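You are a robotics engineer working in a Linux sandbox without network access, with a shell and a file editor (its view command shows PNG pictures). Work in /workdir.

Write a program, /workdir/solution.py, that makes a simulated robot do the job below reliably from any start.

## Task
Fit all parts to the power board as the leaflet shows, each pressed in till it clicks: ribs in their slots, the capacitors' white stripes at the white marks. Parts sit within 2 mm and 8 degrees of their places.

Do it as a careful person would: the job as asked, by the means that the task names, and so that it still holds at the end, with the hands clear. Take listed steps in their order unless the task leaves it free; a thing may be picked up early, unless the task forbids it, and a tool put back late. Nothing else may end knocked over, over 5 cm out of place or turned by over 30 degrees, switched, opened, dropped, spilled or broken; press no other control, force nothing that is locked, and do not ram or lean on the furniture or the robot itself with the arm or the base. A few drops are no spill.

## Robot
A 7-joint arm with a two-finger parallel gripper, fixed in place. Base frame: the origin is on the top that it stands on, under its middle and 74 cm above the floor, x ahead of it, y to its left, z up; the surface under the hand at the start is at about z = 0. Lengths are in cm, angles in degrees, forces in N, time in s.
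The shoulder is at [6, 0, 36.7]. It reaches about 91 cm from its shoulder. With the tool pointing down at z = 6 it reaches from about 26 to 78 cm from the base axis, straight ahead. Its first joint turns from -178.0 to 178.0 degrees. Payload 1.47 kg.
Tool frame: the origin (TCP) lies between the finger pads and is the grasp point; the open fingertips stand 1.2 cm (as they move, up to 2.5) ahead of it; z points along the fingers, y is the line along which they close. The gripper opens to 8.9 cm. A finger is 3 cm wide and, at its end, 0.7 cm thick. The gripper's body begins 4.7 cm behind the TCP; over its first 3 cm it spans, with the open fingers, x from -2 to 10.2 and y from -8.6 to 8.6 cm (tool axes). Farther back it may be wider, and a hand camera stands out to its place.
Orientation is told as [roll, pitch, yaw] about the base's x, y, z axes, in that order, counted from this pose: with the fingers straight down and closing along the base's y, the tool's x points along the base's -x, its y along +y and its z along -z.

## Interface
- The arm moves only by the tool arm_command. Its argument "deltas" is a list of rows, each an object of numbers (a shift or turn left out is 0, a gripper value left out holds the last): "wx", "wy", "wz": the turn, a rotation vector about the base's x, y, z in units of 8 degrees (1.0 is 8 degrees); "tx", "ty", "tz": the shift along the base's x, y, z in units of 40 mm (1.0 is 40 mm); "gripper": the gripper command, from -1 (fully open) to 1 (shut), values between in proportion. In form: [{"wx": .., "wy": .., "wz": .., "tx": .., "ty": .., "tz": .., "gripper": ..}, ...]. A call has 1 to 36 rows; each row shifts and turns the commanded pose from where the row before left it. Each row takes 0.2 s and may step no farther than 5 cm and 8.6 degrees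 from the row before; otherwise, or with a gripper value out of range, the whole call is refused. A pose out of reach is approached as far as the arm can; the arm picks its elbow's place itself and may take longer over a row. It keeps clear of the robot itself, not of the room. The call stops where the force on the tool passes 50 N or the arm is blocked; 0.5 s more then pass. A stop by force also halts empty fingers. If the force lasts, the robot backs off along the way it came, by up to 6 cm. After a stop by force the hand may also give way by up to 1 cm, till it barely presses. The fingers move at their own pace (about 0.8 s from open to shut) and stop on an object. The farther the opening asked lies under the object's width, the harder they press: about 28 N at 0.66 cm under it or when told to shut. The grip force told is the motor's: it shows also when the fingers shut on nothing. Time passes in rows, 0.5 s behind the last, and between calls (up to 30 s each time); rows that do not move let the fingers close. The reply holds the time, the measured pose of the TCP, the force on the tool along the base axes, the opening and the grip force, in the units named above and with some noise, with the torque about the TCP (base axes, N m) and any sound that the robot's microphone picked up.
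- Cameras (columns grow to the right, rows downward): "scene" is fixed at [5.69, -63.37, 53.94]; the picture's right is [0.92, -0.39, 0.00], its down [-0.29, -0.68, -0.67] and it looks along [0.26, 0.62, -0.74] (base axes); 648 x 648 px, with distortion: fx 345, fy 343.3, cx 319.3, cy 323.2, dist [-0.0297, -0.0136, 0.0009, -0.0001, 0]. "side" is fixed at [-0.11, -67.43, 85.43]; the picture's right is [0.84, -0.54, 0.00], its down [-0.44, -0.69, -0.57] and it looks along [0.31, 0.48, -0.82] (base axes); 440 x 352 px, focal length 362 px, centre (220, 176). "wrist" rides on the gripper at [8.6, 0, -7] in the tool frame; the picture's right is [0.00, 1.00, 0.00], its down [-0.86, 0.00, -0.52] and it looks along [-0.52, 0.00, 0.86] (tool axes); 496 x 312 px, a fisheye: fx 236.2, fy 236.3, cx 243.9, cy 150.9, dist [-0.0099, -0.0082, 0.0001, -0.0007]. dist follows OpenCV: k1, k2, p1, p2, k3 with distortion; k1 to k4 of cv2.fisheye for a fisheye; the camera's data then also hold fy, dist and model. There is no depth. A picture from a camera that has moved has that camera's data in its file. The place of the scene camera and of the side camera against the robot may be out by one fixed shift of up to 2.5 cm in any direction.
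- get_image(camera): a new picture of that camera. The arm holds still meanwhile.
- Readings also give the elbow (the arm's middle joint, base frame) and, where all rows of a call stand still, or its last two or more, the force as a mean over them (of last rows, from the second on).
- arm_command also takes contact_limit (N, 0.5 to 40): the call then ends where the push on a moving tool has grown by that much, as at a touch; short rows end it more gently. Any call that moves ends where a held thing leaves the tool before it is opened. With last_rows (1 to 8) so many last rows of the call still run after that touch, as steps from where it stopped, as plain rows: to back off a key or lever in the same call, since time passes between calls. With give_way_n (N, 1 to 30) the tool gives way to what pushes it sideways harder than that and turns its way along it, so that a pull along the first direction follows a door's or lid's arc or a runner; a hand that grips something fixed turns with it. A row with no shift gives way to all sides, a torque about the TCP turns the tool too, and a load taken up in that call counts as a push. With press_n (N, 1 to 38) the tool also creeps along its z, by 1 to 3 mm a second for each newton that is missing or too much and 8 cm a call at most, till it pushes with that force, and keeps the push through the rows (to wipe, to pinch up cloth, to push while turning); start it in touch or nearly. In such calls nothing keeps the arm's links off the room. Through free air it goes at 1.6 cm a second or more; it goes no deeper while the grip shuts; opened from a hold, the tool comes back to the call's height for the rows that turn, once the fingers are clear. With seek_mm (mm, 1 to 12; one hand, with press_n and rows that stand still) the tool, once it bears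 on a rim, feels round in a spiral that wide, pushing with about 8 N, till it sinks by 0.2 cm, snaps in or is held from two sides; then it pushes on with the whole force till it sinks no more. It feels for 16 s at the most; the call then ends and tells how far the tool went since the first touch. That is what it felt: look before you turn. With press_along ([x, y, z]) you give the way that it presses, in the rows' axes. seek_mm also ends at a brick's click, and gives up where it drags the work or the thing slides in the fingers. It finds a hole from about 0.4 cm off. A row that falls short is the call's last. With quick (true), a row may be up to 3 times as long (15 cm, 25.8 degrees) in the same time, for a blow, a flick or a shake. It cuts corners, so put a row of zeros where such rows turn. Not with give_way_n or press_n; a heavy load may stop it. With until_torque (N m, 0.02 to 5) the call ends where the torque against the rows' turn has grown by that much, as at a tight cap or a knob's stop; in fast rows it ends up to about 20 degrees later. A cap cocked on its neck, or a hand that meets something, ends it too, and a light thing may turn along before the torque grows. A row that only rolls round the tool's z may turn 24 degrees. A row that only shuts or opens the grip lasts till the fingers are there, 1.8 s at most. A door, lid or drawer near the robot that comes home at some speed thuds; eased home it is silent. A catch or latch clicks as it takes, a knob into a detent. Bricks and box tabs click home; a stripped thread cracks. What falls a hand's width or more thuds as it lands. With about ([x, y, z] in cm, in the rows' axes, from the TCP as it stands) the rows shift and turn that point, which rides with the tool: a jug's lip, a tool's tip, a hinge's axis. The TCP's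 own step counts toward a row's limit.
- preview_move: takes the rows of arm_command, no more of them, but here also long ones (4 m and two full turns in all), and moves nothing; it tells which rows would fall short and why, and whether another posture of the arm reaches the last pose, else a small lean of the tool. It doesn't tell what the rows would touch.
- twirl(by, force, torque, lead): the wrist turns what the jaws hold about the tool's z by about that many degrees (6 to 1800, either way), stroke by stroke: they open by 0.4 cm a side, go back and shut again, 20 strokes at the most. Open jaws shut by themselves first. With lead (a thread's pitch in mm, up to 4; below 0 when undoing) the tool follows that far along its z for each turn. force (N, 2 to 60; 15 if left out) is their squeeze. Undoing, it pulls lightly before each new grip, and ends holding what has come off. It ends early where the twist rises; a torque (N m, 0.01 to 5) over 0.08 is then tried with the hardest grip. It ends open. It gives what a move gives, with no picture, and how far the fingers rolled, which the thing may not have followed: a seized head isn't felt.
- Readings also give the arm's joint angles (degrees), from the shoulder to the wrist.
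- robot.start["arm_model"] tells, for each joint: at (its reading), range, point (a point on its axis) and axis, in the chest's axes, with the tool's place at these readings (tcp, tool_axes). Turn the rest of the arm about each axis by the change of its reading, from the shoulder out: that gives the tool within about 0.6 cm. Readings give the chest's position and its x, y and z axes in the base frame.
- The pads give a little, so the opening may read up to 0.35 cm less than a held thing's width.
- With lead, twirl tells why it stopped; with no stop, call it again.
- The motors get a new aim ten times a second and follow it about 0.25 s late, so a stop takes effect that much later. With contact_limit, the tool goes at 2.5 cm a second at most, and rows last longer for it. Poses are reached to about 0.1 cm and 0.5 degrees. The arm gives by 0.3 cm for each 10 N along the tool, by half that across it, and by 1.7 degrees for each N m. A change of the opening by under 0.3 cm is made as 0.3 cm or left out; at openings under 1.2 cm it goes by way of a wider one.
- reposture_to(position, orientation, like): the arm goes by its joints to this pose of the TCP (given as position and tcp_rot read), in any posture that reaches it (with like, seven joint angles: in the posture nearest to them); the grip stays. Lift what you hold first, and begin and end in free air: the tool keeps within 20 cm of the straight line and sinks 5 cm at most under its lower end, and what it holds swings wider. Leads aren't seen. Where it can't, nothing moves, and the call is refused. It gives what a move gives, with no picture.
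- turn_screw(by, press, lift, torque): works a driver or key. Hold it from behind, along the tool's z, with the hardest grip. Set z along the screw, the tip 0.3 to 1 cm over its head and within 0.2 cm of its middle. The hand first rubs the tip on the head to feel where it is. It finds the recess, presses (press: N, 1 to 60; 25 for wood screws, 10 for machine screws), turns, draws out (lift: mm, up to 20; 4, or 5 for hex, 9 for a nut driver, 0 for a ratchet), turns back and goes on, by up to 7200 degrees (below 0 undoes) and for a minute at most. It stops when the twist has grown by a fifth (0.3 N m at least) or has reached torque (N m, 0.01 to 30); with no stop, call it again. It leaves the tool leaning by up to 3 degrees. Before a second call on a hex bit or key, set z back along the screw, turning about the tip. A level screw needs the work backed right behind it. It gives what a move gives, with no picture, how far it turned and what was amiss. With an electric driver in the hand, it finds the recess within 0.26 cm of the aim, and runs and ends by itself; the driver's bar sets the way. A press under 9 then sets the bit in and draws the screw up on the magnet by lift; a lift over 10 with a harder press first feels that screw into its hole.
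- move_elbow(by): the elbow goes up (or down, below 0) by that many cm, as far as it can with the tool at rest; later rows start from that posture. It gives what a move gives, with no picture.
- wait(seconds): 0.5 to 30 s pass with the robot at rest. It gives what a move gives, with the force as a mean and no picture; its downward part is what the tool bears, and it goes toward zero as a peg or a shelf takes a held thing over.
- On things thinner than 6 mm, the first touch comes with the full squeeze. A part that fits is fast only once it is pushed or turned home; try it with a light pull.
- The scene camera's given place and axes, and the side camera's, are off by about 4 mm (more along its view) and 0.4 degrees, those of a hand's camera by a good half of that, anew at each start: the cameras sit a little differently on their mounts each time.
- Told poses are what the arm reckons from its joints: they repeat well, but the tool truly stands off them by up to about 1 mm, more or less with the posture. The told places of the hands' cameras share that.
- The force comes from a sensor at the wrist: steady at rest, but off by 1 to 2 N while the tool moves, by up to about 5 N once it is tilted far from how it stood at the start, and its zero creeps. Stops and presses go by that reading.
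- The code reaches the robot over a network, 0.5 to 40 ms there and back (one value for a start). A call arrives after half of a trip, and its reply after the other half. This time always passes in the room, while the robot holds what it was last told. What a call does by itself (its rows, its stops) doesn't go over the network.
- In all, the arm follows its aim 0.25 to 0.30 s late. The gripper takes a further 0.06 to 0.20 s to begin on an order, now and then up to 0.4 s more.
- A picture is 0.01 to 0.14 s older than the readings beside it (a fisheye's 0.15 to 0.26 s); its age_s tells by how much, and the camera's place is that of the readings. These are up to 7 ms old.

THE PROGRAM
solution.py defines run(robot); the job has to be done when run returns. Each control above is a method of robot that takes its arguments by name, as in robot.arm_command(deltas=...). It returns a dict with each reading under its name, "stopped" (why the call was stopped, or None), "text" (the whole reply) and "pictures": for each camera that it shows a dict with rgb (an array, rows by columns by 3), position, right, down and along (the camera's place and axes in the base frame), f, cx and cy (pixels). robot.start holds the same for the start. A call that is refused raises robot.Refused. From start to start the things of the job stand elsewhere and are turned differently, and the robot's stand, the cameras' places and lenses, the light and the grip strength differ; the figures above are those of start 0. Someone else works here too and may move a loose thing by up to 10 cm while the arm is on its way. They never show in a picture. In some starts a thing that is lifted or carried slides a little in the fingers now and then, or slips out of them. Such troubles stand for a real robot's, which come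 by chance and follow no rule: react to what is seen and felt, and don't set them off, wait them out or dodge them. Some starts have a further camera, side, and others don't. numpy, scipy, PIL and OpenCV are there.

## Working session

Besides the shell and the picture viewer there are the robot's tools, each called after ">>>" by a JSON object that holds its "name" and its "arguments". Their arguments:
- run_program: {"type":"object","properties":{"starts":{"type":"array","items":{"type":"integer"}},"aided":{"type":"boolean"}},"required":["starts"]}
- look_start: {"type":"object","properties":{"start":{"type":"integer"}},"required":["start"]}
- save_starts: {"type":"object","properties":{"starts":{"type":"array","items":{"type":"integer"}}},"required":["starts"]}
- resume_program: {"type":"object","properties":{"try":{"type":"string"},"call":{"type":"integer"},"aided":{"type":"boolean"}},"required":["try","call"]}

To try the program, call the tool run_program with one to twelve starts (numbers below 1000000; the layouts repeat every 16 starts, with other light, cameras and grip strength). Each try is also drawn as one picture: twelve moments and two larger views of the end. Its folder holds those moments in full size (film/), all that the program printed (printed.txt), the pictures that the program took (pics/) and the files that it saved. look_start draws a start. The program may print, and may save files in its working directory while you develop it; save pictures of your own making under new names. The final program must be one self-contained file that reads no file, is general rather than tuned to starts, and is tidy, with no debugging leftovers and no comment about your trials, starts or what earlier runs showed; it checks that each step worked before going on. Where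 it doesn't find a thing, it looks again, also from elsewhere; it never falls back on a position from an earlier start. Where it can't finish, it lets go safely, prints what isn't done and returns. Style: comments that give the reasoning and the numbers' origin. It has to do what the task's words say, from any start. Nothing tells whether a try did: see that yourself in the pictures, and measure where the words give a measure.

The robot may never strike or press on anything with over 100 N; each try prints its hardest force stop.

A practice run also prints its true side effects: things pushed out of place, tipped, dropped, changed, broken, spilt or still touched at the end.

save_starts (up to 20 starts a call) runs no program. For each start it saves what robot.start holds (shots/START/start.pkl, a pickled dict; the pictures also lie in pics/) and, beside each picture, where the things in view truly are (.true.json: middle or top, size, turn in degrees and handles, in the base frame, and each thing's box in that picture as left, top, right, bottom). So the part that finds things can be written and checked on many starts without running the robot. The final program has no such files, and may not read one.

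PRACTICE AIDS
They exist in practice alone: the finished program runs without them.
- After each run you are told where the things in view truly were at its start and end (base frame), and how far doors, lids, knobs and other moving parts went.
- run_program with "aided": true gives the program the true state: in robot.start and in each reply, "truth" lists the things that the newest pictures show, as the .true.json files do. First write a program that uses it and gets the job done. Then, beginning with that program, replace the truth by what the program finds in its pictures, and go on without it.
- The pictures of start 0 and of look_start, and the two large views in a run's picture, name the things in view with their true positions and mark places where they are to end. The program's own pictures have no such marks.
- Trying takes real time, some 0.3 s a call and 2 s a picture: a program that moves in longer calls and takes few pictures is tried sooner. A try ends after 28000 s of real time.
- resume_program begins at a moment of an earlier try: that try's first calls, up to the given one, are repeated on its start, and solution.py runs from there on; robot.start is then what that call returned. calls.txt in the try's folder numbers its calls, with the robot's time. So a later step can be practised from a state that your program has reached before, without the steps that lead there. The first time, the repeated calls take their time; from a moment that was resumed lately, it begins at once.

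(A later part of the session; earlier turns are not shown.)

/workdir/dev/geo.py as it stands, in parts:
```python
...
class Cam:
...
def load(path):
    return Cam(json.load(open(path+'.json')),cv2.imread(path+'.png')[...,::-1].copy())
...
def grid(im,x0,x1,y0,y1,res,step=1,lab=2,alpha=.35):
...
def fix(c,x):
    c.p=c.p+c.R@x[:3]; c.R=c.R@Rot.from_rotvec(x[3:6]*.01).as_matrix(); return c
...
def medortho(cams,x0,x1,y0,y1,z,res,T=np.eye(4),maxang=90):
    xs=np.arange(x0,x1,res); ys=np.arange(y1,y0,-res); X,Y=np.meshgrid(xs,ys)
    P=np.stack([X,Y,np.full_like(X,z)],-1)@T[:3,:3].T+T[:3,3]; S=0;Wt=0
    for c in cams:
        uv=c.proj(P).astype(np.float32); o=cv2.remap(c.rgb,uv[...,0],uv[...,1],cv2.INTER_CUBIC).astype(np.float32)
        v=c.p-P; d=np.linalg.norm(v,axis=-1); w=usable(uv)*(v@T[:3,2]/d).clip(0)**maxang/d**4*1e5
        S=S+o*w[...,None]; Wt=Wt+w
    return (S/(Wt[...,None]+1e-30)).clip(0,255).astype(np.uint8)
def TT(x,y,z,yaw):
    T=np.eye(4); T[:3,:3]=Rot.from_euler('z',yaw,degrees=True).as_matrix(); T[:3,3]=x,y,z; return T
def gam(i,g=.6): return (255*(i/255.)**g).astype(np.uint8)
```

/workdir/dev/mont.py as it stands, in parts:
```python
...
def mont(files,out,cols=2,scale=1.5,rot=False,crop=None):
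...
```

```bash
cd /workdir && cat dev/src/20_vision.py dev/t_util.py dev/t1.py dev/geo.py dev/mont.py dev/xlib.py
```

```text
# --------------------------------------------------------------------------- vision

def blur(image, sigma):
    return cv2.GaussianBlur(image, (0, 0), sigma)


def grow(mask, pixels):
    size = 2 * int(round(pixels)) + 1
    return cv2.dilate(mask.astype(np.uint8), cv2.getStructuringElement(cv2.MORPH_ELLIPSE, (size, size))) > 0


def fill(image, known, sigma):
    """The image carried on smoothly from its known pixels into the others."""
    known = known.astype(np.float32)
    total, weight = 1e-9 * TABLE.astype(np.float32), 1e-9
    for scale, share in ((1, 1), (3, 1e-2), (8, 1e-4)):
        total = total + share * blur(image * known[..., None], sigma * scale)
        weight = weight + share * blur(known, sigma * scale)[..., None]
    return total / weight


def hue_mask(image, hue):
    """The pixels that show a part's colour; the limits lie midway to the table's."""
    r, g, b = np.moveaxis(image + 8, -1, 0)
    if hue == "blue":
        return (b > 1.65 * g) & (b > 1.9 * r)
    if hue == "green":
        return (g > 1.4 * r) & (g > 1.3 * b) & (g > 50)
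    if hue == "copper":
        return (r > 1.8 * b) & (r > 1.25 * g) & (g > 1.15 * b)
    if hue == "yellow":
        return (g > 1.8 * b) & (r < 1.3 * g) & (r > 0.9 * g)
    if hue == "red":
        return (r > 1.8 * g) & (g < 1.15 * b)
    return (np.maximum(np.maximum(r, g), b) < 80) & (b < 1.25 * r) & (g < 1.2 * r) & (r < 1.3 * b)


class View:
    """A picture with its camera. mount corrects the told place of the hand's camera."""

    def __init__(self, picture, mount=np.eye(4), gain=1.0):
        axes = np.array([picture["right"], picture["down"], picture["along"]], float).T
        self.told = pose(picture["position"], Rotation.from_matrix(axes).as_matrix())
        self.T = self.told @ mount
        self.rgb = picture["rgb"]
        self.gain = gain
        self.focal = np.array([picture["f"], picture.get("fy", picture["f"])])
        self.centre = np.array([picture["cx"], picture["cy"]])
        self.fisheye = picture.get("model") == "fisheye"
        self.k = np.array(picture.get("dist", np.zeros(5)), float)
        self.hand = []      # the hand's solids, in the base frame

    @property
    def image(self):
        return self.rgb * np.float32(self.gain)

    def stretch(self, square):
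        """The lens's radial distortion (its tangential terms stay under half a pixel)."""
        terms = self.k[:4] if self.fisheye else self.k[[0, 1, 4]]
        return np.polyval(np.r_[terms[::-1], 1], square)

    def project(self, points):
        p = (np.asarray(points) - self.T[:3, 3]) @ self.T[:3, :3]
        side = np.maximum(np.hypot(p[..., 0], p[..., 1]), 1e-9)
        angle = np.arctan2(side, p[..., 2])
        radius = np.minimum(angle, 1.5) if self.fisheye else np.tan(np.minimum(angle, 1.0))
        return p[..., :2] * (radius * self.stretch(radius ** 2) / side)[..., None] * self.focal + self.centre

    def rays(self, u, v):
        """Unit rays through pixels, in the base frame."""
        x, y = (u - self.centre[0]) / self.focal[0], (v - self.centre[1]) / self.focal[1]
        seen = radius = np.maximum(np.hypot(x, y), 1e-9)
        for _ in range(3):
            radius = seen / self.stretch(radius ** 2)
        angle = radius if self.fisheye else np.arctan(radius)
        side = np.sin(angle) / seen
        return np.stack([x * side, y * side, np.cos(angle)], -1) @ self.T[:3, :3].T

    def inside(self, uv, border=2):
        """Whether pixels lie in the picture; the fisheye's goes black 1 radian off its axis."""
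        height, width = self.rgb.shape[:2]
        ok = np.all((uv >= border) & (uv <= np.array([width, height]) - 1 - border), -1)
        off_axis = np.linalg.norm((uv - self.centre) / self.focal, axis=-1)
        return ok & (off_axis < (0.97 if self.fisheye else 1.3))


class Patch:
    """A window of a view round some points, in cells of `step` pixels with `fine` rays a side."""

    def __init__(self, view, points, margin, step=1, fine=1):
        self.view, self.step, self.fine = view, step, fine
        uv = view.project(points.reshape(-1, 3))
        size = np.array(view.rgb.shape[1::-1])
        self.low = np.clip(uv.min(0) - margin, 0, size - 4 * step).astype(int)
        cells = np.maximum((np.minimum(uv.max(0) + margin, size) - self.low) // step, 4).astype(int)
        (u0, v0), (u1, v1) = self.low, self.low + cells * step
        self.size = tuple(cells)
        self.image = self.shrink(view.rgb[v0:v1, u0:u1] * np.float32(view.gain))
        self.origin = view.T[:3, 3]
        grid = self.grid(1)
        self.valid = view.inside(np.stack(grid, -1))
        self.centre_rays = view.rays(*grid)
        rays = view.rays(*self.grid(fine)) if fine > 1 else self.centre_rays
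        self.rays = np.ascontiguousarray(np.moveaxis(rays, -1, 0), np.float32)

    def grid(self, fine):
        return np.meshgrid(*[low - 0.5 + (np.arange(n * fine) + 0.5) * self.step / fine
                             for low, n in zip(self.low, self.size)])

    def shrink(self, image):
        return cv2.resize(image, self.size, interpolation=cv2.INTER_AREA)

    def render(self, model, T):
        """The depth of the model along each ray, and the number of the face met (-1: none)."""
        back = inverse(T)
        origin = carry(back, self.origin)
        rays = np.tensordot(back[:3, :3].astype(np.float32), self.rays, 1)
        uv = (self.view.project(carry(T, model.corners)) - self.low + 0.5) * self.fine / self.step
        low, high = uv.min(1), uv.max(1)
        bulge = 1 + 0.1 * (high - low).max(1, keepdims=True)    # the lens bends long edges
        windows = np.maximum(np.hstack([low - bulge, high + bulge]), 0).astype(int)
        depth = np.full(rays.shape[1:], np.inf, np.float32)
        faces = np.full(rays.shape[1:], -1)
        for n, (solid, (u0, v0, u1, v1)) in enumerate(zip(model.solids, windows)):
            so_far = depth[v0:v1, u0:u1]
            if so_far.size:
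                t, face = solid.hit(origin, rays[:, v0:v1, u0:u1])
                nearer = t < so_far
                np.copyto(so_far, t, where=nearer)
                np.copyto(faces[v0:v1, u0:u1], face + 3 * n, where=nearer)
        return depth, faces

    def nearest(self, depth):
        """The least depth in each cell."""
        if self.fine == 1:
            return depth
        return cv2.erode(depth, np.ones((self.fine, self.fine), np.uint8), anchor=(0, 0))[::self.fine, ::self.fine]

    def depth_of(self, solids):
        if not solids:
            return np.full(self.valid.shape, np.inf, np.float32)
        return self.nearest(self.render(Model(solids), np.eye(4))[0])


class Match(Patch):
    """A patch made ready for laying a model over it near the pose T.

    others: solids that may hide it. slack: how far (cm) it may be from T.
    """

    def __init__(self, view, model, T, others=(), step=1, fine=1, slack=0.3):
        self.range = np.linalg.norm(T[:3, 3] - view.T[:3, 3])
        self.cell = step * self.range / view.focal[0]       # cm to a cell, at the thing
        super().__init__(view, carry(T, model.corners), step * (4 + slack / self.cell), step, fine)
        self.model = model
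        self.front = cv2.erode(self.depth_of(list(others)), np.ones((3, 3), np.uint8))
        self.valid &= ~grow(np.isfinite(self.depth_of(view.hand)), 2 / step)
        # What lies behind the thing is guessed from round it, but never from its own colour.
        covered = np.isfinite(self.nearest(self.render(model, T)[0]))
        if isinstance(model, Kind):
            coloured = hue_mask(self.image, model.hue) & (np.isinf(self.front) | covered)
            covered |= coloured & grow(covered, 1 + 2 * slack / self.cell)
        covered = grow(covered, max(1, 2 / step))
        self.behind = np.where(covered[..., None], fill(self.image, ~covered & self.valid, 1.5), self.image)
        # How many cells a ray's turn moves its picture, to the right and downward.
        r = self.centre_rays
        down, right = np.gradient(r, axis=0), np.gradient(r, axis=1)
        self.per_turn = [n / np.sum(n * d, -1, keepdims=True)
                         for n, d in ((np.cross(down, r), right), (np.cross(right, r), down))]

    def paint(self, faces):
        """The picture that the model would give, each face as bright as it is seen to be."""
        nominal = self.model.colours
        colours = np.vstack([0.75 * nominal, np.zeros((1, 3), np.float32)])
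        on = faces >= 0
        which = faces[on]
        rows, columns = np.nonzero(on)
        rows, columns = rows // self.fine, columns // self.fine
        seen = self.visible[rows, columns].astype(np.float32)
        count = np.bincount(which, seen, len(nominal))[:, None] + 0.5 * self.fine ** 2
        rest = self.behind * (1 - self.shrink(on.astype(np.float32)))[..., None]
        softness = 0.8 / self.step      # the lens's own blur is about 0.8 pixels
        for _ in range(2):
            left = (self.image - blur(self.shrink(colours[faces]) + rest, softness))[rows, columns]
            change = np.stack([np.bincount(which, left[:, c] * seen, len(nominal)) for c in range(3)], 1)
            wanted = colours[:-1] + change / count
            # Shade and sheen change a face's brightness and pale it, but leave its hue.
            bright = np.clip(np.sum(wanted * nominal, 1) / np.sum(nominal ** 2, 1), 0.35, 1.5)[:, None]
            colours[:-1] = np.clip(wanted, bright * nominal - 18, bright * nominal + 24)
        return blur(self.shrink(colours[faces]) + rest, softness)

    def compare(self, T, soften=0.0, edges_only=False):
        """Gauss-Newton terms (H, g) for nudging T, what the model leaves unexplained, and
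        what would be left with no model."""
        depth, faces = self.render(self.model, T)
        depth = self.nearest(depth)
        reach = 2 * int(2.5 + 2 * soften) + 1
        depth = np.where(np.isfinite(depth), depth, cv2.erode(depth, np.ones((reach, reach), np.uint8)))
        self.visible = self.valid & (self.front > np.minimum(depth, 1e3) - 0.15) | self.valid & np.isinf(depth)
        painted = self.paint(faces)
        error = (self.image - painted) * self.visible[..., None]
        hidden = self.valid & ~self.visible
        bare = self.misfit(self.image - self.behind)
        left = np.sum(np.where(hidden, bare, self.misfit(error)))
        if soften:
            error, painted = blur(error, soften), blur(painted, soften)
        if edges_only:
            error = error - blur(error, 3 + 2 * soften)
        slopes = [cv2.Sobel(painted, -1, *order, ksize=1, scale=0.5) for order in ((1, 0), (0, 1))]
        use = self.visible & np.isfinite(depth) & (np.sum(slopes[0] ** 2 + slopes[1] ** 2, -1) > 4)
        error, far = error[use], depth[use][:, None]
        arm = self.origin + self.centre_rays[use] * far - T[:3, 3]
        flows = [np.hstack([d[use], np.cross(arm, d[use])]) / far for d in self.per_turn]
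        weight = 1 / (1 + np.sum(error ** 2, 1) / (3 * 30.0 ** 2))
        J = -sum(s[use][:, :, None] * f[:, None, :] for s, f in zip(slopes, flows)).reshape(-1, 6)
        # Neighbouring cells err alike, so each counts as if its noise were 60 levels.
        weighted = J.T * np.repeat(weight, 3) / 60.0 ** 2
        area = self.cell ** 2
        return weighted @ J, weighted @ error.ravel(), left * area, np.sum(bare * self.valid) * area

    @staticmethod
    def misfit(error):
        """0 to 1 for each cell: half at an error of 30 levels."""
        square = np.mean(error ** 2, -1)
        return square / (square + 30.0 ** 2)


class Fit:
    """A pose with its information matrix; left and bare are areas in square cm."""

    def __init__(self, T, H, left, bare):
        self.T, self.H, self.left, self.bare = T, H, left, bare

    @property
    def share(self):
        """The share of what differs from the background that the model doesn't explain."""
        return (self.left + 0.1) / (self.bare + 0.1)


def belief(sigmas, axes=np.eye(3)):
    """The information matrix of standard errors (3 in cm, 3 in degrees) along given axes."""
    both = np.kron(np.eye(2), axes)
    return both @ np.diag(1 / np.r_[sigmas[:3], np.radians(sigmas[3:])] ** 2) @ both.T


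def align(matches, T, softens, prior=None, edges_only=False):
    """Nudge T till the model lies over the pictures; prior is (pose, information)."""
    for soften in softens:
        terms = [m.compare(T, soften, edges_only) for m in matches]
        seen, g, left, bare = (sum(t) for t in zip(*terms))
        H = seen + belief([1, 1, 1, 30, 30, 30])
        if prior is not None:
            H, g = H + prior[1], g + prior[1] @ offset(prior[0], T)
        step = np.linalg.solve(H, g)
        T = nudged(T, step / max(1, np.linalg.norm(step[:3]) / 0.8, np.linalg.norm(step[3:]) / 0.35))
    return Fit(T, seen, left, bare)
import sys; sys.path.insert(0,'/workdir/dev')
from sol import *
import sol, pickle, time
from mont import mont
np.set_printoptions(suppress=True,precision=3,linewidth=200)
def he(x): return pose(x[:3],Rotation.from_rotvec(np.array(x[3:6])*.01).as_matrix())
def show(m,T,sc=3):
    m.compare(T); d,f=m.render(m.model,T); p=m.paint(f)
    e=np.clip(128+2*(m.image-p)*m.visible[...,None],0,255)
    o=np.hstack([m.image,p*(0.6+.4*m.visible[...,None]),e]).clip(0,255).astype(np.uint8)[...,::-1]
    return cv2.resize(o,None,fx=sc*m.step,fy=sc*m.step,interpolation=cv2.INTER_CUBIC)
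def desc(T): return '%s rot %s'%(np.round(T[:3,3],2),np.round(Rotation.from_matrix(T[:3,:3]).as_euler('xyz',degrees=True),1))
from t_util import *
L=pickle.load(open('/workdir/runs/003_start15/log.pkl','rb')); M=he(np.load('/workdir/dev/he15.npy'))
print([np.median(l[1]['rgb'][20:140,100:180].reshape(-1,3),0) for l in L[:15]])
ims=[]
for tag,kind,T in (('choke',CHOKE,pose((30.7,-20,.9),turn(Z,38)@turn(X,93))),('relay',RELAY,pose((47.1,-10.9,1.3),turn(Z,22)@turn(X,90))),('cap',CAPACITOR,pose((70.5,-28.7,1.5),turn(Z,-11)@turn(Y,90)@turn(Z,0)))):
    V=[View(l[1],M,.85) for l in L if l[0]==tag]
    t=time.time(); ms=[Match(v,kind,T,step=2,slack=.6) for v in V]; f=align(ms,T,[1.5,1,1,0,0]); print(time.time()-t,desc(f.T),f.left,f.bare)
    t=time.time(); ms=[Match(v,kind,f.T,fine=2) for v in V]; f=align(ms,f.T,[0,0,0,0],edges_only=True); print(time.time()-t,desc(f.T),f.left,f.bare,np.sqrt(np.diag(np.linalg.inv(f.H))))
    ims+=[show(m,f.T,2.2) for m in ms[:3]]
mont(ims,'/workdir/v/m.png',3,1)
import numpy as np, cv2, json, pickle, glob
from scipy.spatial.transform import Rotation as Rot
class Cam:
    def __init__(s,d,rgb=None):
        s.d=d; s.rgb=d.get('rgb',rgb); s.p=np.array(d['position'],float)
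        R=np.array([d['right'],d['down'],d['along']],float).T
        u,_,vt=np.linalg.svd(R); s.R=u@vt
        s.f=np.array([d['f'],d.get('fy',d['f'])]); s.c=np.array([d['cx'],d['cy']]); s.model=d.get('model'); s.k=np.array(d.get('dist',[0]*5),float)
    def proj(s,P):
        Q=(np.asarray(P,float)-s.p)@s.R
        if s.model=='fisheye':
            r=np.hypot(Q[...,0],Q[...,1]); t=np.arctan2(r,Q[...,2]); t2=t*t
            d=t*(1+t2*(s.k[0]+t2*(s.k[1]+t2*(s.k[2]+t2*s.k[3]))))
            return Q[...,:2]*(d/np.maximum(r,1e-9))[...,None]*s.f+s.c
        x=Q[...,0]/Q[...,2]; y=Q[...,1]/Q[...,2]; r2=x*x+y*y; k=s.k
        g=1+r2*(k[0]+r2*(k[1]+r2*k[4]))
        return np.stack([x*g+2*k[2]*x*y+k[3]*(r2+2*x*x),y*g+k[2]*(r2+2*y*y)+2*k[3]*x*y],-1)*s.f+s.c
    def ray(s,uv):
        m=(np.asarray(uv,float)-s.c)/s.f
        if s.model=='fisheye':
            d=np.linalg.norm(m,axis=-1); t=d.copy()
            for _ in range(8):
                t2=t*t; t=d/(1+t2*(s.k[0]+t2*(s.k[1]+t2*(s.k[2]+t2*s.k[3]))))
            v=np.concatenate([m*(np.sin(t)/np.maximum(d,1e-9))[...,None],np.cos(t)[...,None]],-1)
        else:
            K=np.eye(3); q=cv2.undistortPoints(m.reshape(-1,1,2),K,s.k).reshape(m.shape)
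            v=np.concatenate([q,np.ones(q.shape[:-1]+(1,))],-1); v/=np.linalg.norm(v,axis=-1,keepdims=True)
        return v@s.R.T
    def hit(s,uv,z=0):
        r=s.ray(uv); return s.p+r*((z-s.p[2])/r[...,2])[...,None]
def load(path):
    return Cam(json.load(open(path+'.json')),cv2.imread(path+'.png')[...,::-1].copy())
def tri(cams,uvs):
    A=np.zeros((3,3)); b=np.zeros(3)
    for c,uv in zip(cams,uvs):
        r=c.ray(np.array(uv,float)); M=np.eye(3)-np.outer(r,r); A+=M; b+=M@c.p
    return np.linalg.solve(A,b)
def ortho(c,x0,x1,y0,y1,z,res,T=None):
    xs=np.arange(x0,x1,res); ys=np.arange(y1,y0,-res); X,Y=np.meshgrid(xs,ys)
    P=np.stack([X,Y,np.full_like(X,z)],-1)
    if T is not None: P=P@T[:3,:3].T+T[:3,3]
    uv=c.proj(P).astype(np.float32)
    return cv2.remap(c.rgb,uv[...,0],uv[...,1],cv2.INTER_CUBIC)
R0=np.diag([-1.,1.,-1.])
def toolT(o):
    T=np.eye(4); T[:3,:3]=Rot.from_euler('xyz',o['tcp_rot'],degrees=True).as_matrix()@R0; T[:3,3]=o['position']; return T
def grid(im,x0,x1,y0,y1,res,step=1,lab=2,alpha=.35):
    im=np.ascontiguousarray(im[...,::-1]); g=im.copy()
    for x in np.arange(np.ceil(x0/step)*step,x1,step):
        u=int(round((x-x0)/res)); cv2.line(g,(u,0),(u,im.shape[0]),(0,255,255) if abs(x)>1e-6 else (0,0,255),1)
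    for y in np.arange(np.ceil(y0/step)*step,y1,step):
        v=int(round((y1-y)/res)); cv2.line(g,(0,v),(im.shape[1],v),(0,255,255) if abs(y)>1e-6 else (0,0,255),1)
    im=cv2.addWeighted(im,1-alpha,g,alpha,0)
    for x in np.arange(np.ceil(x0/lab)*lab,x1,lab): cv2.putText(im,'%g'%x,(int((x-x0)/res)-5,11),0,.4,(255,0,255),1)
    for y in np.arange(np.ceil(y0/lab)*lab,y1,lab): cv2.putText(im,'%g'%y,(1,int((y1-y)/res)+4),0,.4,(255,0,255),1)
    return im
def fix(c,x):
    c.p=c.p+c.R@x[:3]; c.R=c.R@Rot.from_rotvec(x[3:6]*.01).as_matrix(); return c
def usable(uv):
    return (uv[...,0]>60)&(uv[...,0]<430)&(uv[...,1]>3)&(uv[...,1]<280)&~((uv[...,1]>178)&(np.abs(uv[...,0]-244)>80))
def medortho(cams,x0,x1,y0,y1,z,res,T=np.eye(4),maxang=90):
    xs=np.arange(x0,x1,res); ys=np.arange(y1,y0,-res); X,Y=np.meshgrid(xs,ys)
    P=np.stack([X,Y,np.full_like(X,z)],-1)@T[:3,:3].T+T[:3,3]; S=0;Wt=0
    for c in cams:
        uv=c.proj(P).astype(np.float32); o=cv2.remap(c.rgb,uv[...,0],uv[...,1],cv2.INTER_CUBIC).astype(np.float32)
        v=c.p-P; d=np.linalg.norm(v,axis=-1); w=usable(uv)*(v@T[:3,2]/d).clip(0)**maxang/d**4*1e5
        S=S+o*w[...,None]; Wt=Wt+w
    return (S/(Wt[...,None]+1e-30)).clip(0,255).astype(np.uint8)
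def TT(x,y,z,yaw):
    T=np.eye(4); T[:3,:3]=Rot.from_euler('z',yaw,degrees=True).as_matrix(); T[:3,3]=x,y,z; return T
def gam(i,g=.6): return (255*(i/255.)**g).astype(np.uint8)
import cv2,sys,numpy as np
def mont(files,out,cols=2,scale=1.5,rot=False,crop=None):
    ims=[]
    for f in files:
        i=cv2.imread(f) if isinstance(f,str) else f
        if crop: i=i[crop[1]:crop[3],crop[0]:crop[2]]
        if rot: i=i[::-1,::-1]
        i=cv2.resize(i,None,fx=scale,fy=scale,interpolation=cv2.INTER_CUBIC)
        if isinstance(f,str): cv2.putText(i,f.split('/')[-1][:-4],(3,14),0,0.5,(0,255,255),1)
        ims.append(i)
    h=max(i.shape[0] for i in ims); w=max(i.shape[1] for i in ims)
    ims=[cv2.copyMakeBorder(i,0,h-i.shape[0],0,w-i.shape[1],0) for i in ims]
    while len(ims)%cols: ims.append(np.zeros_like(ims[0]))
    cv2.imwrite(out,np.vstack([np.hstack(ims[i:i+cols]) for i in range(0,len(ims),cols)]))
if __name__=='__main__':
    run=sys.argv[1]; cols=int(sys.argv[2]); sc=float(sys.argv[3])
    import glob
    d=glob.glob(f'/workdir/runs/{run}*')[0]
    mont([f'{d}/pics/{int(n):03d}_wrist.png' for n in sys.argv[4:]],'/workdir/v/m.png',cols,sc)
import numpy as np, time, pickle
from scipy.spatial.transform import Rotation as Rot
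R0=np.diag([-1.,1.,-1.])
def rpy(r,p,y): return Rot.from_euler('xyz',[r,p,y],degrees=True).as_matrix()@R0
def Rz(a): return Rot.from_euler('z',a,degrees=True).as_matrix()
def Ry(a): return Rot.from_euler('y',a,degrees=True).as_matrix()
def Rx(a): return Rot.from_euler('x',a,degrees=True).as_matrix()
CAM=np.array([8.6,0,-7.]); ALONG=np.array([-.5156,0,.8568])
class Arm:
    def __init__(s,robot):
        s.r=robot; s.up(robot.start); s.g=-1
    def up(s,o):
        s.o=o; s.p=np.array(o['position'],float); s.R=rpy(*o['tcp_rot']); return o
    def go(s,p,R=None,g=None,step=4.5,rstep=8,still=0,**kw):
        R=s.R if R is None else R
        if g is not None: s.g=g
        d=np.array(p,float)-s.p; w=Rot.from_matrix(R@s.R.T).as_rotvec(degrees=True)
        n=max(1,int(np.ceil(max(np.linalg.norm(d)/step,np.linalg.norm(w)/rstep))))
        row=dict(tx=d[0]/n/4,ty=d[1]/n/4,tz=d[2]/n/4,wx=w[0]/n/8,wy=w[1]/n/8,wz=w[2]/n/8,gripper=s.g)
        rows=[row]*n+[dict(gripper=s.g)]*still
        while rows:
            t=time.time()
            o=s.up(s.r.arm_command(deltas=rows[:36],**kw)); rows=rows[36:]
            print('go',np.round(p,2),'->',o['position'],o['tcp_rot'],o['joint angles'],o['contact_force'],o['gripper_width'],o['stopped'],'t',o['time_s'],'real %.1f'%(time.time()-t),list(o.get('pictures',{})))
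            if o['stopped']: print(o['text']); break
        return o
    def look(s,target,dist,yaw,pitch=0,**kw):
        R=Rz(yaw)@Ry(pitch)@R0
        p=np.array(target,float)-dist*(R@ALONG)-R@CAM
        s.go(p,R,still=2,**kw)
        return s.pic()
    def pic(s,cam='wrist'):
        t=time.time(); o=s.r.get_image(camera=cam); print('pic',cam,'real %.1f'%(time.time()-t)); return o
class Kin:
    def __init__(s,start):
        m=start['arm_model']; s.at=np.array(m['at']); s.lim=np.array(m['range'],float)
        s.P=np.array(m['point'])+start['chest position']; s.A=np.array(m['axis']); s.A/=np.linalg.norm(s.A,axis=1)[:,None]
        s.t=np.array(m['tcp'])+start['chest position']; s.X=np.array(m['tool_axes']).T
        s.K=np.array([np.cross(np.eye(3),a) for a in s.A]); s.K2=s.K@s.K
    def fk(s,q):
        n=len(q); R=np.tile(np.eye(3),(n,1,1)); t=np.zeros((n,3)); Ps=[];As=[]
        d=np.radians(q-s.at)
        for i in range(7):
            p=R@s.P[i]+t; Ps.append(p); As.append(R@s.A[i])
            R=R@(np.eye(3)+np.sin(d[:,i])[:,None,None]*s.K[i]+(1-np.cos(d[:,i]))[:,None,None]*s.K2[i]); t=p-R@s.P[i]
        return R@s.t+t,R@s.X,np.stack(Ps,1),np.stack(As,1)
    def ik(s,p,R,q0,margin=10):
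        rng=np.random.default_rng(0); az=np.degrees(np.arctan2(p[1],p[0]-6))
        q=np.array([az,20,0,110,0,40,0])+rng.normal(size=(60,7))*[30,20,30,20,60,30,100]; q[0]=q0
        lo,hi=s.lim[:,0]+margin,s.lim[:,1]-margin; hi[3]=155
        for it in range(60):
            q=np.clip(q,lo,hi); t,X,P,A=s.fk(q)
            e=np.hstack([p-t,20*Rot.from_matrix(R@X.transpose(0,2,1)).as_rotvec()])
            J=np.concatenate([np.cross(A,t[:,None]-P),20*A],2).transpose(0,2,1)
            dq=np.degrees((J.transpose(0,2,1)@np.linalg.solve(J@J.transpose(0,2,1)+4*np.eye(6),e[...,None]))[...,0])
            q=q+dq*np.minimum(1,25/np.abs(dq).max(1,keepdims=True).clip(1e-6))
        ok=np.linalg.norm(e,axis=1)<.05
        if not ok.any(): return None
        c=np.abs(q-q0).sum(1)*.3+np.abs(q[:,2])+np.abs(q[:,4])*.5+1e5*~ok
        return q[c.argmin()]
def jump(a,k,p,R):
    q=k.ik(np.array(p,float),R,np.array(a.o['joint angles']))
    if q is None: print('no ik',p); return False
    e=Rot.from_matrix(R@R0).as_euler('xyz',degrees=True); t=time.time(); t0=a.o['time_s']; q0=a.o['joint angles']
    try: o=a.up(a.r.reposture_to(position=[float(x) for x in p],orientation=e.tolist(),like=q.tolist()))
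    except a.r.Refused as x: print('refused',x,np.round(q)); return False
    print('jump',np.round(np.array(o['position'])-p,2),'dq',np.abs(q-q0).max().round(),'q',np.round(q),'off',np.round(o['joint angles']-q),'dt %.1f real %.1f'%(o['time_s']-t0,time.time()-t),o['stopped'])
    return True
```

View /workdir/start0/pics/000_scene.png

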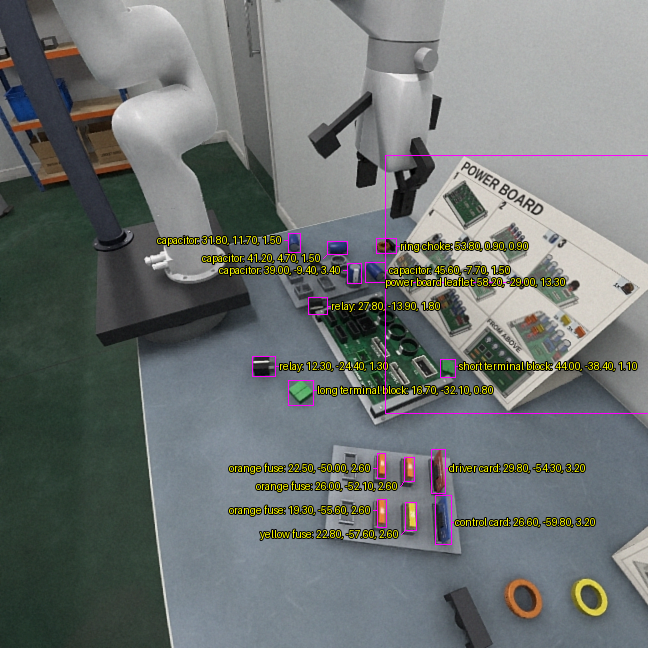

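```bash
cd /workdir && cat solution.py | sed -n '65,140p'; python3 -c "
import json
for s in (0,15):
    d=json.load(open(f'shots/{s}/pics/000_scene.true.json'))
    d=d if isinstance(d,list) else d.get('things',d)
    for t in d: print({k:v for k,v in t.items() if k!='box'})
" | cut -c1-260 | head -30; ls runs/004_start15 runs/002_start0/pics
```

```text
    try: o=a.up(a.r.reposture_to(position=[float(x) for x in p],orientation=e.tolist(),like=q.tolist()))
    except a.r.Refused as x: print('refused',x,np.round(q)); return False
    print('jump',np.round(np.array(o['position'])-p,2),'dq',np.abs(q-q0).max().round(),'q',np.round(q),'off',np.round(o['joint angles']-q),'dt %.1f real %.1f'%(o['time_s']-t0,time.time()-t),o['stopped'])
    return True
def G(w): return float(np.clip(1-2*w/8.88,-1,1))
def run(robot):
    a=Arm(robot); k=Kin(robot.start); log=[]
    def goto(p,R,hz=17):
        q=k.ik(np.array(p,float),R,np.array(a.o['joint angles']))
        if q is None: print('skip',p); return False
        if np.abs(q-a.o['joint angles']).max()>35:
            a.go(a.p+[0,0,max(0,hz-a.p[2])])
            if not jump(a,k,[p[0],p[1],max(p[2],hz)],R): return False
        a.go(p,R,still=2); return True
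    def pic(tag):
        o=robot.get_image(camera='wrist'); log.append((tag,o['pictures']['wrist'],dict(a.o),o['truth'])); return o['truth']
    def view(tag,target,dist,yaw,pitch,up=0):
        R=Rz(yaw)@Ry(pitch)@R0
        d=Rz(yaw)@Ry(pitch+up)@R0@ALONG
        if goto(np.array(target,float)-dist*d-R@CAM,R): return pic(tag)
    T={}
    for t in robot.start['truth']: T.setdefault(t['name'],[]).append(t)
    def near(name,p): return min(T[name],key=lambda t:np.hypot(t['centre'][0]-p[0],t['centre'][1]-p[1]))
    def stand(t,spot,th=50,yaw=90,lying=True,top=1.0):
        name=t['name']; c=np.array(t['centre'],float); sx,sy,sz=t['size']
        Rp=Rz(t['yaw'])@Rx(90 if lying else 0)
        if lying:
            for y in (0,90,180,270): view(name+' lying',c,11.5,t['yaw']+y,-25,15)
            z=-np.array([0,np.cos(np.radians(th)),np.sin(np.radians(th))]); x=np.array([0,np.sin(np.radians(th)),-np.cos(np.radians(th))]); w=sx
            Rg=np.array([x,np.cross(z,x),z]).T
            h=2.5*np.cos(np.radians(th))+1.5*np.sin(np.radians(th))+.25
            pg=np.array([0,h-c[2],sz/2-1.2+1.5*np.sin(np.radians(th))])
        else:
            Rg=R0; w=sy; pg=np.array([0,0,sz/2-top+2.5])
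        p=c+Rp@pg; R=Rp@Rg
        a.g=G(w+1.6)
        if not goto(p+[0,0,5],R): return
        a.go(p,R,still=2); pic(name+' pre')
        a.go(p,R,g=1,still=5); a.go(p+[0,0,6],R,still=2); pic(name+' held')
        Rp=Rz(yaw); p=np.array([spot[0],spot[1],sz/2])+Rp@pg; R=Rp@Rg
        if not goto(p+[0,0,5],R): return
        pic(name+' held2')
        a.go(p+[0,0,1.2],R); a.go(p+[0,0,-1.5],R,step=.15,contact_limit=3); print('TOUCH',name,a.p-p,a.o['gripper_width'],a.o['grip_force'])
        a.go(a.p,R,g=G(w+1.2),still=4); a.go(a.p+[0,0,6],R,still=2); a.g=-1
        for y in (0,90,180,270): tr=view(name+' up',[spot[0],spot[1],2],12.5,yaw+y,-25,15)
        print('STAND',name,[x for x in tr or [] if x['name']==name])
    if robot.start['position'][1]>0:
        stand(near('long terminal block',(30,-11)),(38,4))
        stand(near('short terminal block',(43,-15)),(52,4))
        stand(near('relay',(50,-19)),(45,-12))
    else:
        stand(near('ring choke',(30,-11)),(35,-12))
        stand(near('capacitor',(60,-39)),(62,-12),lying=False,top=1.5)
        stand(near('driver card',(60,-39)),(35,0),lying=False,top=1.0)
        stand(near('yellow fuse',(60,-39)),(50,2),lying=False,top=1.1)
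    pickle.dump(log,open('log.pkl','wb'))
{'name': 'capacitor', 'centre': [31.8, 11.7, 1.5], 'size': [3.0, 3.0, 5.0], 'yaw': 72.0, 'tilt': 90, 'foot_top_z': [0.0, 3.0]}
{'name': 'capacitor', 'centre': [45.6, -7.7, 1.5], 'size': [3.0, 3.0, 5.0], 'yaw': 94.0, 'tilt': 90, 'foot_top_z': [0.0, 3.0]}
{'name': 'capacitor', 'centre': [39.0, -9.4, 3.4], 'size': [3.0, 3.0, 5.0], 'yaw': -15.0, 'tilt': 0, 'foot_top_z': [0.9, 5.9]}
{'name': 'capacitor', 'centre': [41.2, 4.7, 1.5], 'size': [3.0, 3.0, 5.0], 'yaw': 167.0, 'tilt': 90, 'foot_top_z': [0.0, 3.0]}
{'name': 'ring choke', 'centre': [53.8, 0.9, 0.9], 'size': [3.8, 2.0, 4.8], 'yaw': -88.0, 'tilt': 93, 'foot_top_z': [-0.2, 2.1]}
{'name': 'relay', 'centre': [12.3, -24.4, 1.3], 'size': [2.8, 2.6, 3.8], 'yaw': -110.0, 'tilt': 90, 'foot_top_z': [0.0, 2.6]}
{'name': 'relay', 'centre': [27.8, -13.9, 1.8], 'size': [2.8, 2.6, 3.8], 'yaw': -102.0, 'tilt': 90, 'foot_top_z': [0.0, 3.6]}
{'name': 'control card', 'centre': [26.6, -59.8, 3.2], 'size': [5.2, 0.9, 4.6], 'yaw': -120.0, 'tilt': 0, 'foot_top_z': [0.9, 5.5]}
{'name': 'driver card', 'centre': [29.8, -54.3, 3.2], 'size': [5.2, 0.9, 4.6], 'yaw': -120.0, 'tilt': 0, 'foot_top_z': [0.9, 5.5]}
{'name': 'orange fuse', 'centre': [26.0, -52.1, 2.6], 'size': [2.9, 0.8, 3.4], 'yaw': -120.0, 'tilt': 2, 'foot_top_z': [0.9, 4.3]}
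{'name': 'orange fuse', 'centre': [19.3, -55.6, 2.6], 'size': [2.9, 0.8, 3.4], 'yaw': -120.0, 'tilt': 2, 'foot_top_z': [0.9, 4.3]}
{'name': 'yellow fuse', 'centre': [22.8, -57.6, 2.6], 'size': [2.9, 0.8, 3.4], 'yaw': -120.0, 'tilt': 2, 'foot_top_z': [0.9, 4.3]}
{'name': 'orange fuse', 'centre': [22.5, -50.0, 2.6], 'size': [2.9, 0.8, 3.4], 'yaw': -120.0, 'tilt': 2, 'foot_top_z': [0.9, 4.3]}
{'name': 'short terminal block', 'centre': [44.0, -38.4, 1.1], 'size': [2.2, 1.5, 3.0], 'yaw': 140.0, 'tilt': 97, 'foot_top_z': [0.0, 2.2]}
{'name': 'long terminal block', 'centre': [16.7, -32.1, 0.8], 'size': [3.3, 1.5, 3.0], 'yaw': 107.0, 'tilt': 90, 'foot_top_z': [0.0, 1.5]}
{'name': 'power board leaflet', 'centre': [58.2, -29.0, 13.3], 'size': [42.0, 19.3, 26.5], 'yaw': -90.0, 'tilt': 0, 'foot_top_z': [0.0, 26.5]}
{'name': 'capacitor', 'centre': [65.8, -52.0, 1.5], 'size': [3.0, 3.0, 5.0], 'yaw': 67.0, 'tilt': 90, 'foot_top_z': [0.0, 3.0]}
{'name': 'capacitor', 'centre': [59.8, -39.0, 3.4], 'size': [3.0, 3.0, 5.0], 'yaw': 125.0, 'tilt': 0, 'foot_top_z': [0.9, 5.9]}
{'name': 'capacitor', 'centre': [51.2, -38.6, 1.5], 'size': [3.0, 3.0, 5.0], 'yaw': 0.0, 'tilt': 90, 'foot_top_z': [-0.4, 3.4]}
{'name': 'capacitor', 'centre': [70.5, -28.7, 1.5], 'size': [3.0, 3.0, 5.0], 'yaw': 169.0, 'tilt': 90, 'foot_top_z': [0.0, 3.0]}
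{'name': 'ring choke', 'centre': [30.7, -20.0, 0.9], 'size': [3.8, 2.0, 4.8], 'yaw': 38.0, 'tilt': 93, 'foot_top_z': [-0.2, 2.1]}
{'name': 'relay', 'centre': [47.1, -10.9, 1.3], 'size': [2.8, 2.6, 3.8], 'yaw': 22.0, 'tilt': 90, 'foot_top_z': [0.0, 2.6]}
{'name': 'relay', 'centre': [47.8, -21.4, 1.3], 'size': [2.8, 2.6, 3.8], 'yaw': -127.0, 'tilt': 90, 'foot_top_z': [0.0, 2.6]}
{'name': 'control card', 'centre': [5.7, -38.8, 3.2], 'size': [5.2, 0.9, 4.6], 'yaw': 171.0, 'tilt': 0, 'foot_top_z': [0.9, 5.5]}
{'name': 'driver card', 'centre': [12.0, -39.8, 3.2], 'size': [5.2, 0.9, 4.6], 'yaw': 171.0, 'tilt': 0, 'foot_top_z': [0.9, 5.5]}
{'name': 'orange fuse', 'centre': [12.7, -35.4, 2.6], 'size': [2.9, 0.8, 3.4], 'yaw': 171.0, 'tilt': 2, 'foot_top_z': [0.9, 4.3]}
{'name': 'orange fuse', 'centre': [7.0, -30.5, 2.6], 'size': [2.9, 0.8, 3.4], 'yaw': 171.0, 'tilt': 2, 'foot_top_z': [0.9, 4.3]}
{'name': 'yellow fuse', 'centre': [6.4, -34.4, 2.6], 'size': [2.9, 0.8, 3.4], 'yaw': 171.0, 'tilt': 2, 'foot_top_z': [0.9, 4.3]}
{'name': 'orange fuse', 'centre': [13.3, -31.4, 2.6], 'size': [2.9, 0.8, 3.4], 'yaw': 171.0, 'tilt': 2, 'foot_top_z': [0.9, 4.3]}
{'name': 'short terminal block', 'centre': [15.0, -23.9, 1.5], 'size': [2.2, 1.5, 3.0], 'yaw': 147.0, 'tilt': 115, 'foot_top_z': [0.0, 3.1]}
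runs/002_start0/pics:
000_scene.json
000_scene.png
000_side.json
000_side.png
000_wrist.json
000_wrist.png
001_wrist.json
001_wrist.png
003_wrist.json
003_wrist.png
005_wrist.json
005_wrist.png
008_wrist.json
008_wrist.png
010_wrist.json
010_wrist.png
012_wrist.json
012_wrist.png
015_wrist.json
015_wrist.png
017_wrist.json
017_wrist.png
019_wrist.json
019_wrist.png
022_wrist.json
022_wrist.png
025_wrist.json
025_wrist.png
028_wrist.json
028_wrist.png
030_wrist.json
030_wrist.png
032_wrist.json
032_wrist.png
034_wrist.json
034_wrist.png
037_wrist.json
037_wrist.png
039_wrist.json
039_wrist.png
041_wrist.json
041_wrist.png
048_wrist.json
048_wrist.png
050_wrist.json
050_wrist.png
052_wrist.json
052_wrist.png
055_wrist.json
055_wrist.png
056_scene.json
056_scene.png

runs/004_start15:
calls.txt
film
film.png
log.pkl
pics
printed.txt
solution.py
```

```bash
cd /workdir/dev && cat > t2.py <<'E'
from t_util import *
import geo
L=pickle.load(open('/workdir/runs/003_start15/log.pkl','rb')); x=np.load('/workdir/dev/he15.npy')
C=[geo.fix(geo.Cam(l[1]),x) for l in L if l[0]=='board']
T=geo.TT(36.0,-34.1,0,180)
im=geo.medortho(C,-14.5,14.5,-9.5,9.5,3.3,.025,T,60)
cv2.imwrite('/workdir/v/m.png',geo.grid(geo.gam(im),-14.5,14.5,-9.5,9.5,.025,1,1,.2))
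for l in L:
    if l[0]=='board': print(np.round(l[1]['position'],1),np.round(l[1]['along'],2))
E
python3 t2.py
```

```text
[ 29.1 -32.9  22.5] [ 0.36  0.   -0.93]
[ 36.9 -40.8  22.4] [ 0.    0.36 -0.93]
[ 44.9 -33.   22.5] [-0.36 -0.   -0.93]
[ 37.  -25.1  22.5] [ 0.   -0.36 -0.93]
[ 30.  -32.   17.2] [ 0.   -0.44 -0.9 ]
[ 30.1 -25.1  17.2] [-0.   -0.44 -0.9 ]
[ 29.9 -35.8  17.2] [ 0.    0.44 -0.9 ]
[ 25.2 -33.   17.2] [ 0.44  0.   -0.9 ]
[ 34.9 -32.9  17.2] [-0.44 -0.   -0.9 ]
[ 37.  -32.   17.1] [-0.   -0.44 -0.9 ]
[ 37.  -25.   17.2] [ 0.   -0.44 -0.9 ]
[ 37.  -35.8  17.1] [ 0.    0.44 -0.9 ]
[ 32.1 -32.9  17.1] [ 0.44  0.   -0.9 ]
[ 41.9 -32.9  17.2] [-0.44 -0.   -0.9 ]
[ 44.  -32.   17.2] [-0.   -0.44 -0.9 ]
[ 44.  -25.   17.1] [-0.   -0.44 -0.9 ]
[ 44.  -35.8  17.2] [ 0.    0.44 -0.9 ]
[ 39.2 -33.   17.2] [ 0.44  0.   -0.9 ]
[ 48.9 -32.9  17.1] [-0.44 -0.   -0.9 ]
```

View /workdir/v/m.png

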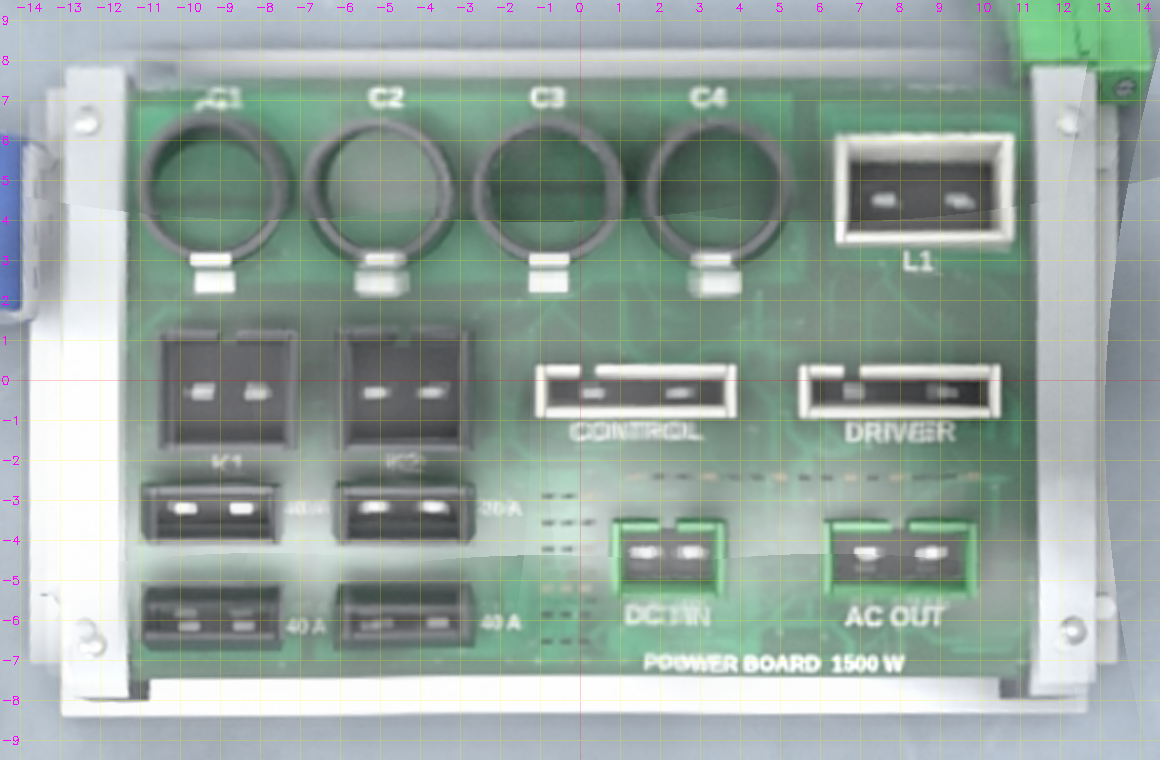

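```bash
cd /workdir/dev && cat > t2.py <<'E'
from t_util import *
import geo
L=pickle.load(open('/workdir/runs/003_start15/log.pkl','rb'))
B=[l for l in L if l[0]=='board']
mont([geo.gam(B[i][1]['rgb'],.8)[:230,60:430,::-1].copy() for i in (1,3,5,7,15,18)],'/workdir/v/m.png',2,1.9,rot=True)
E
python3 t2.py
```

```text
(no output)
```

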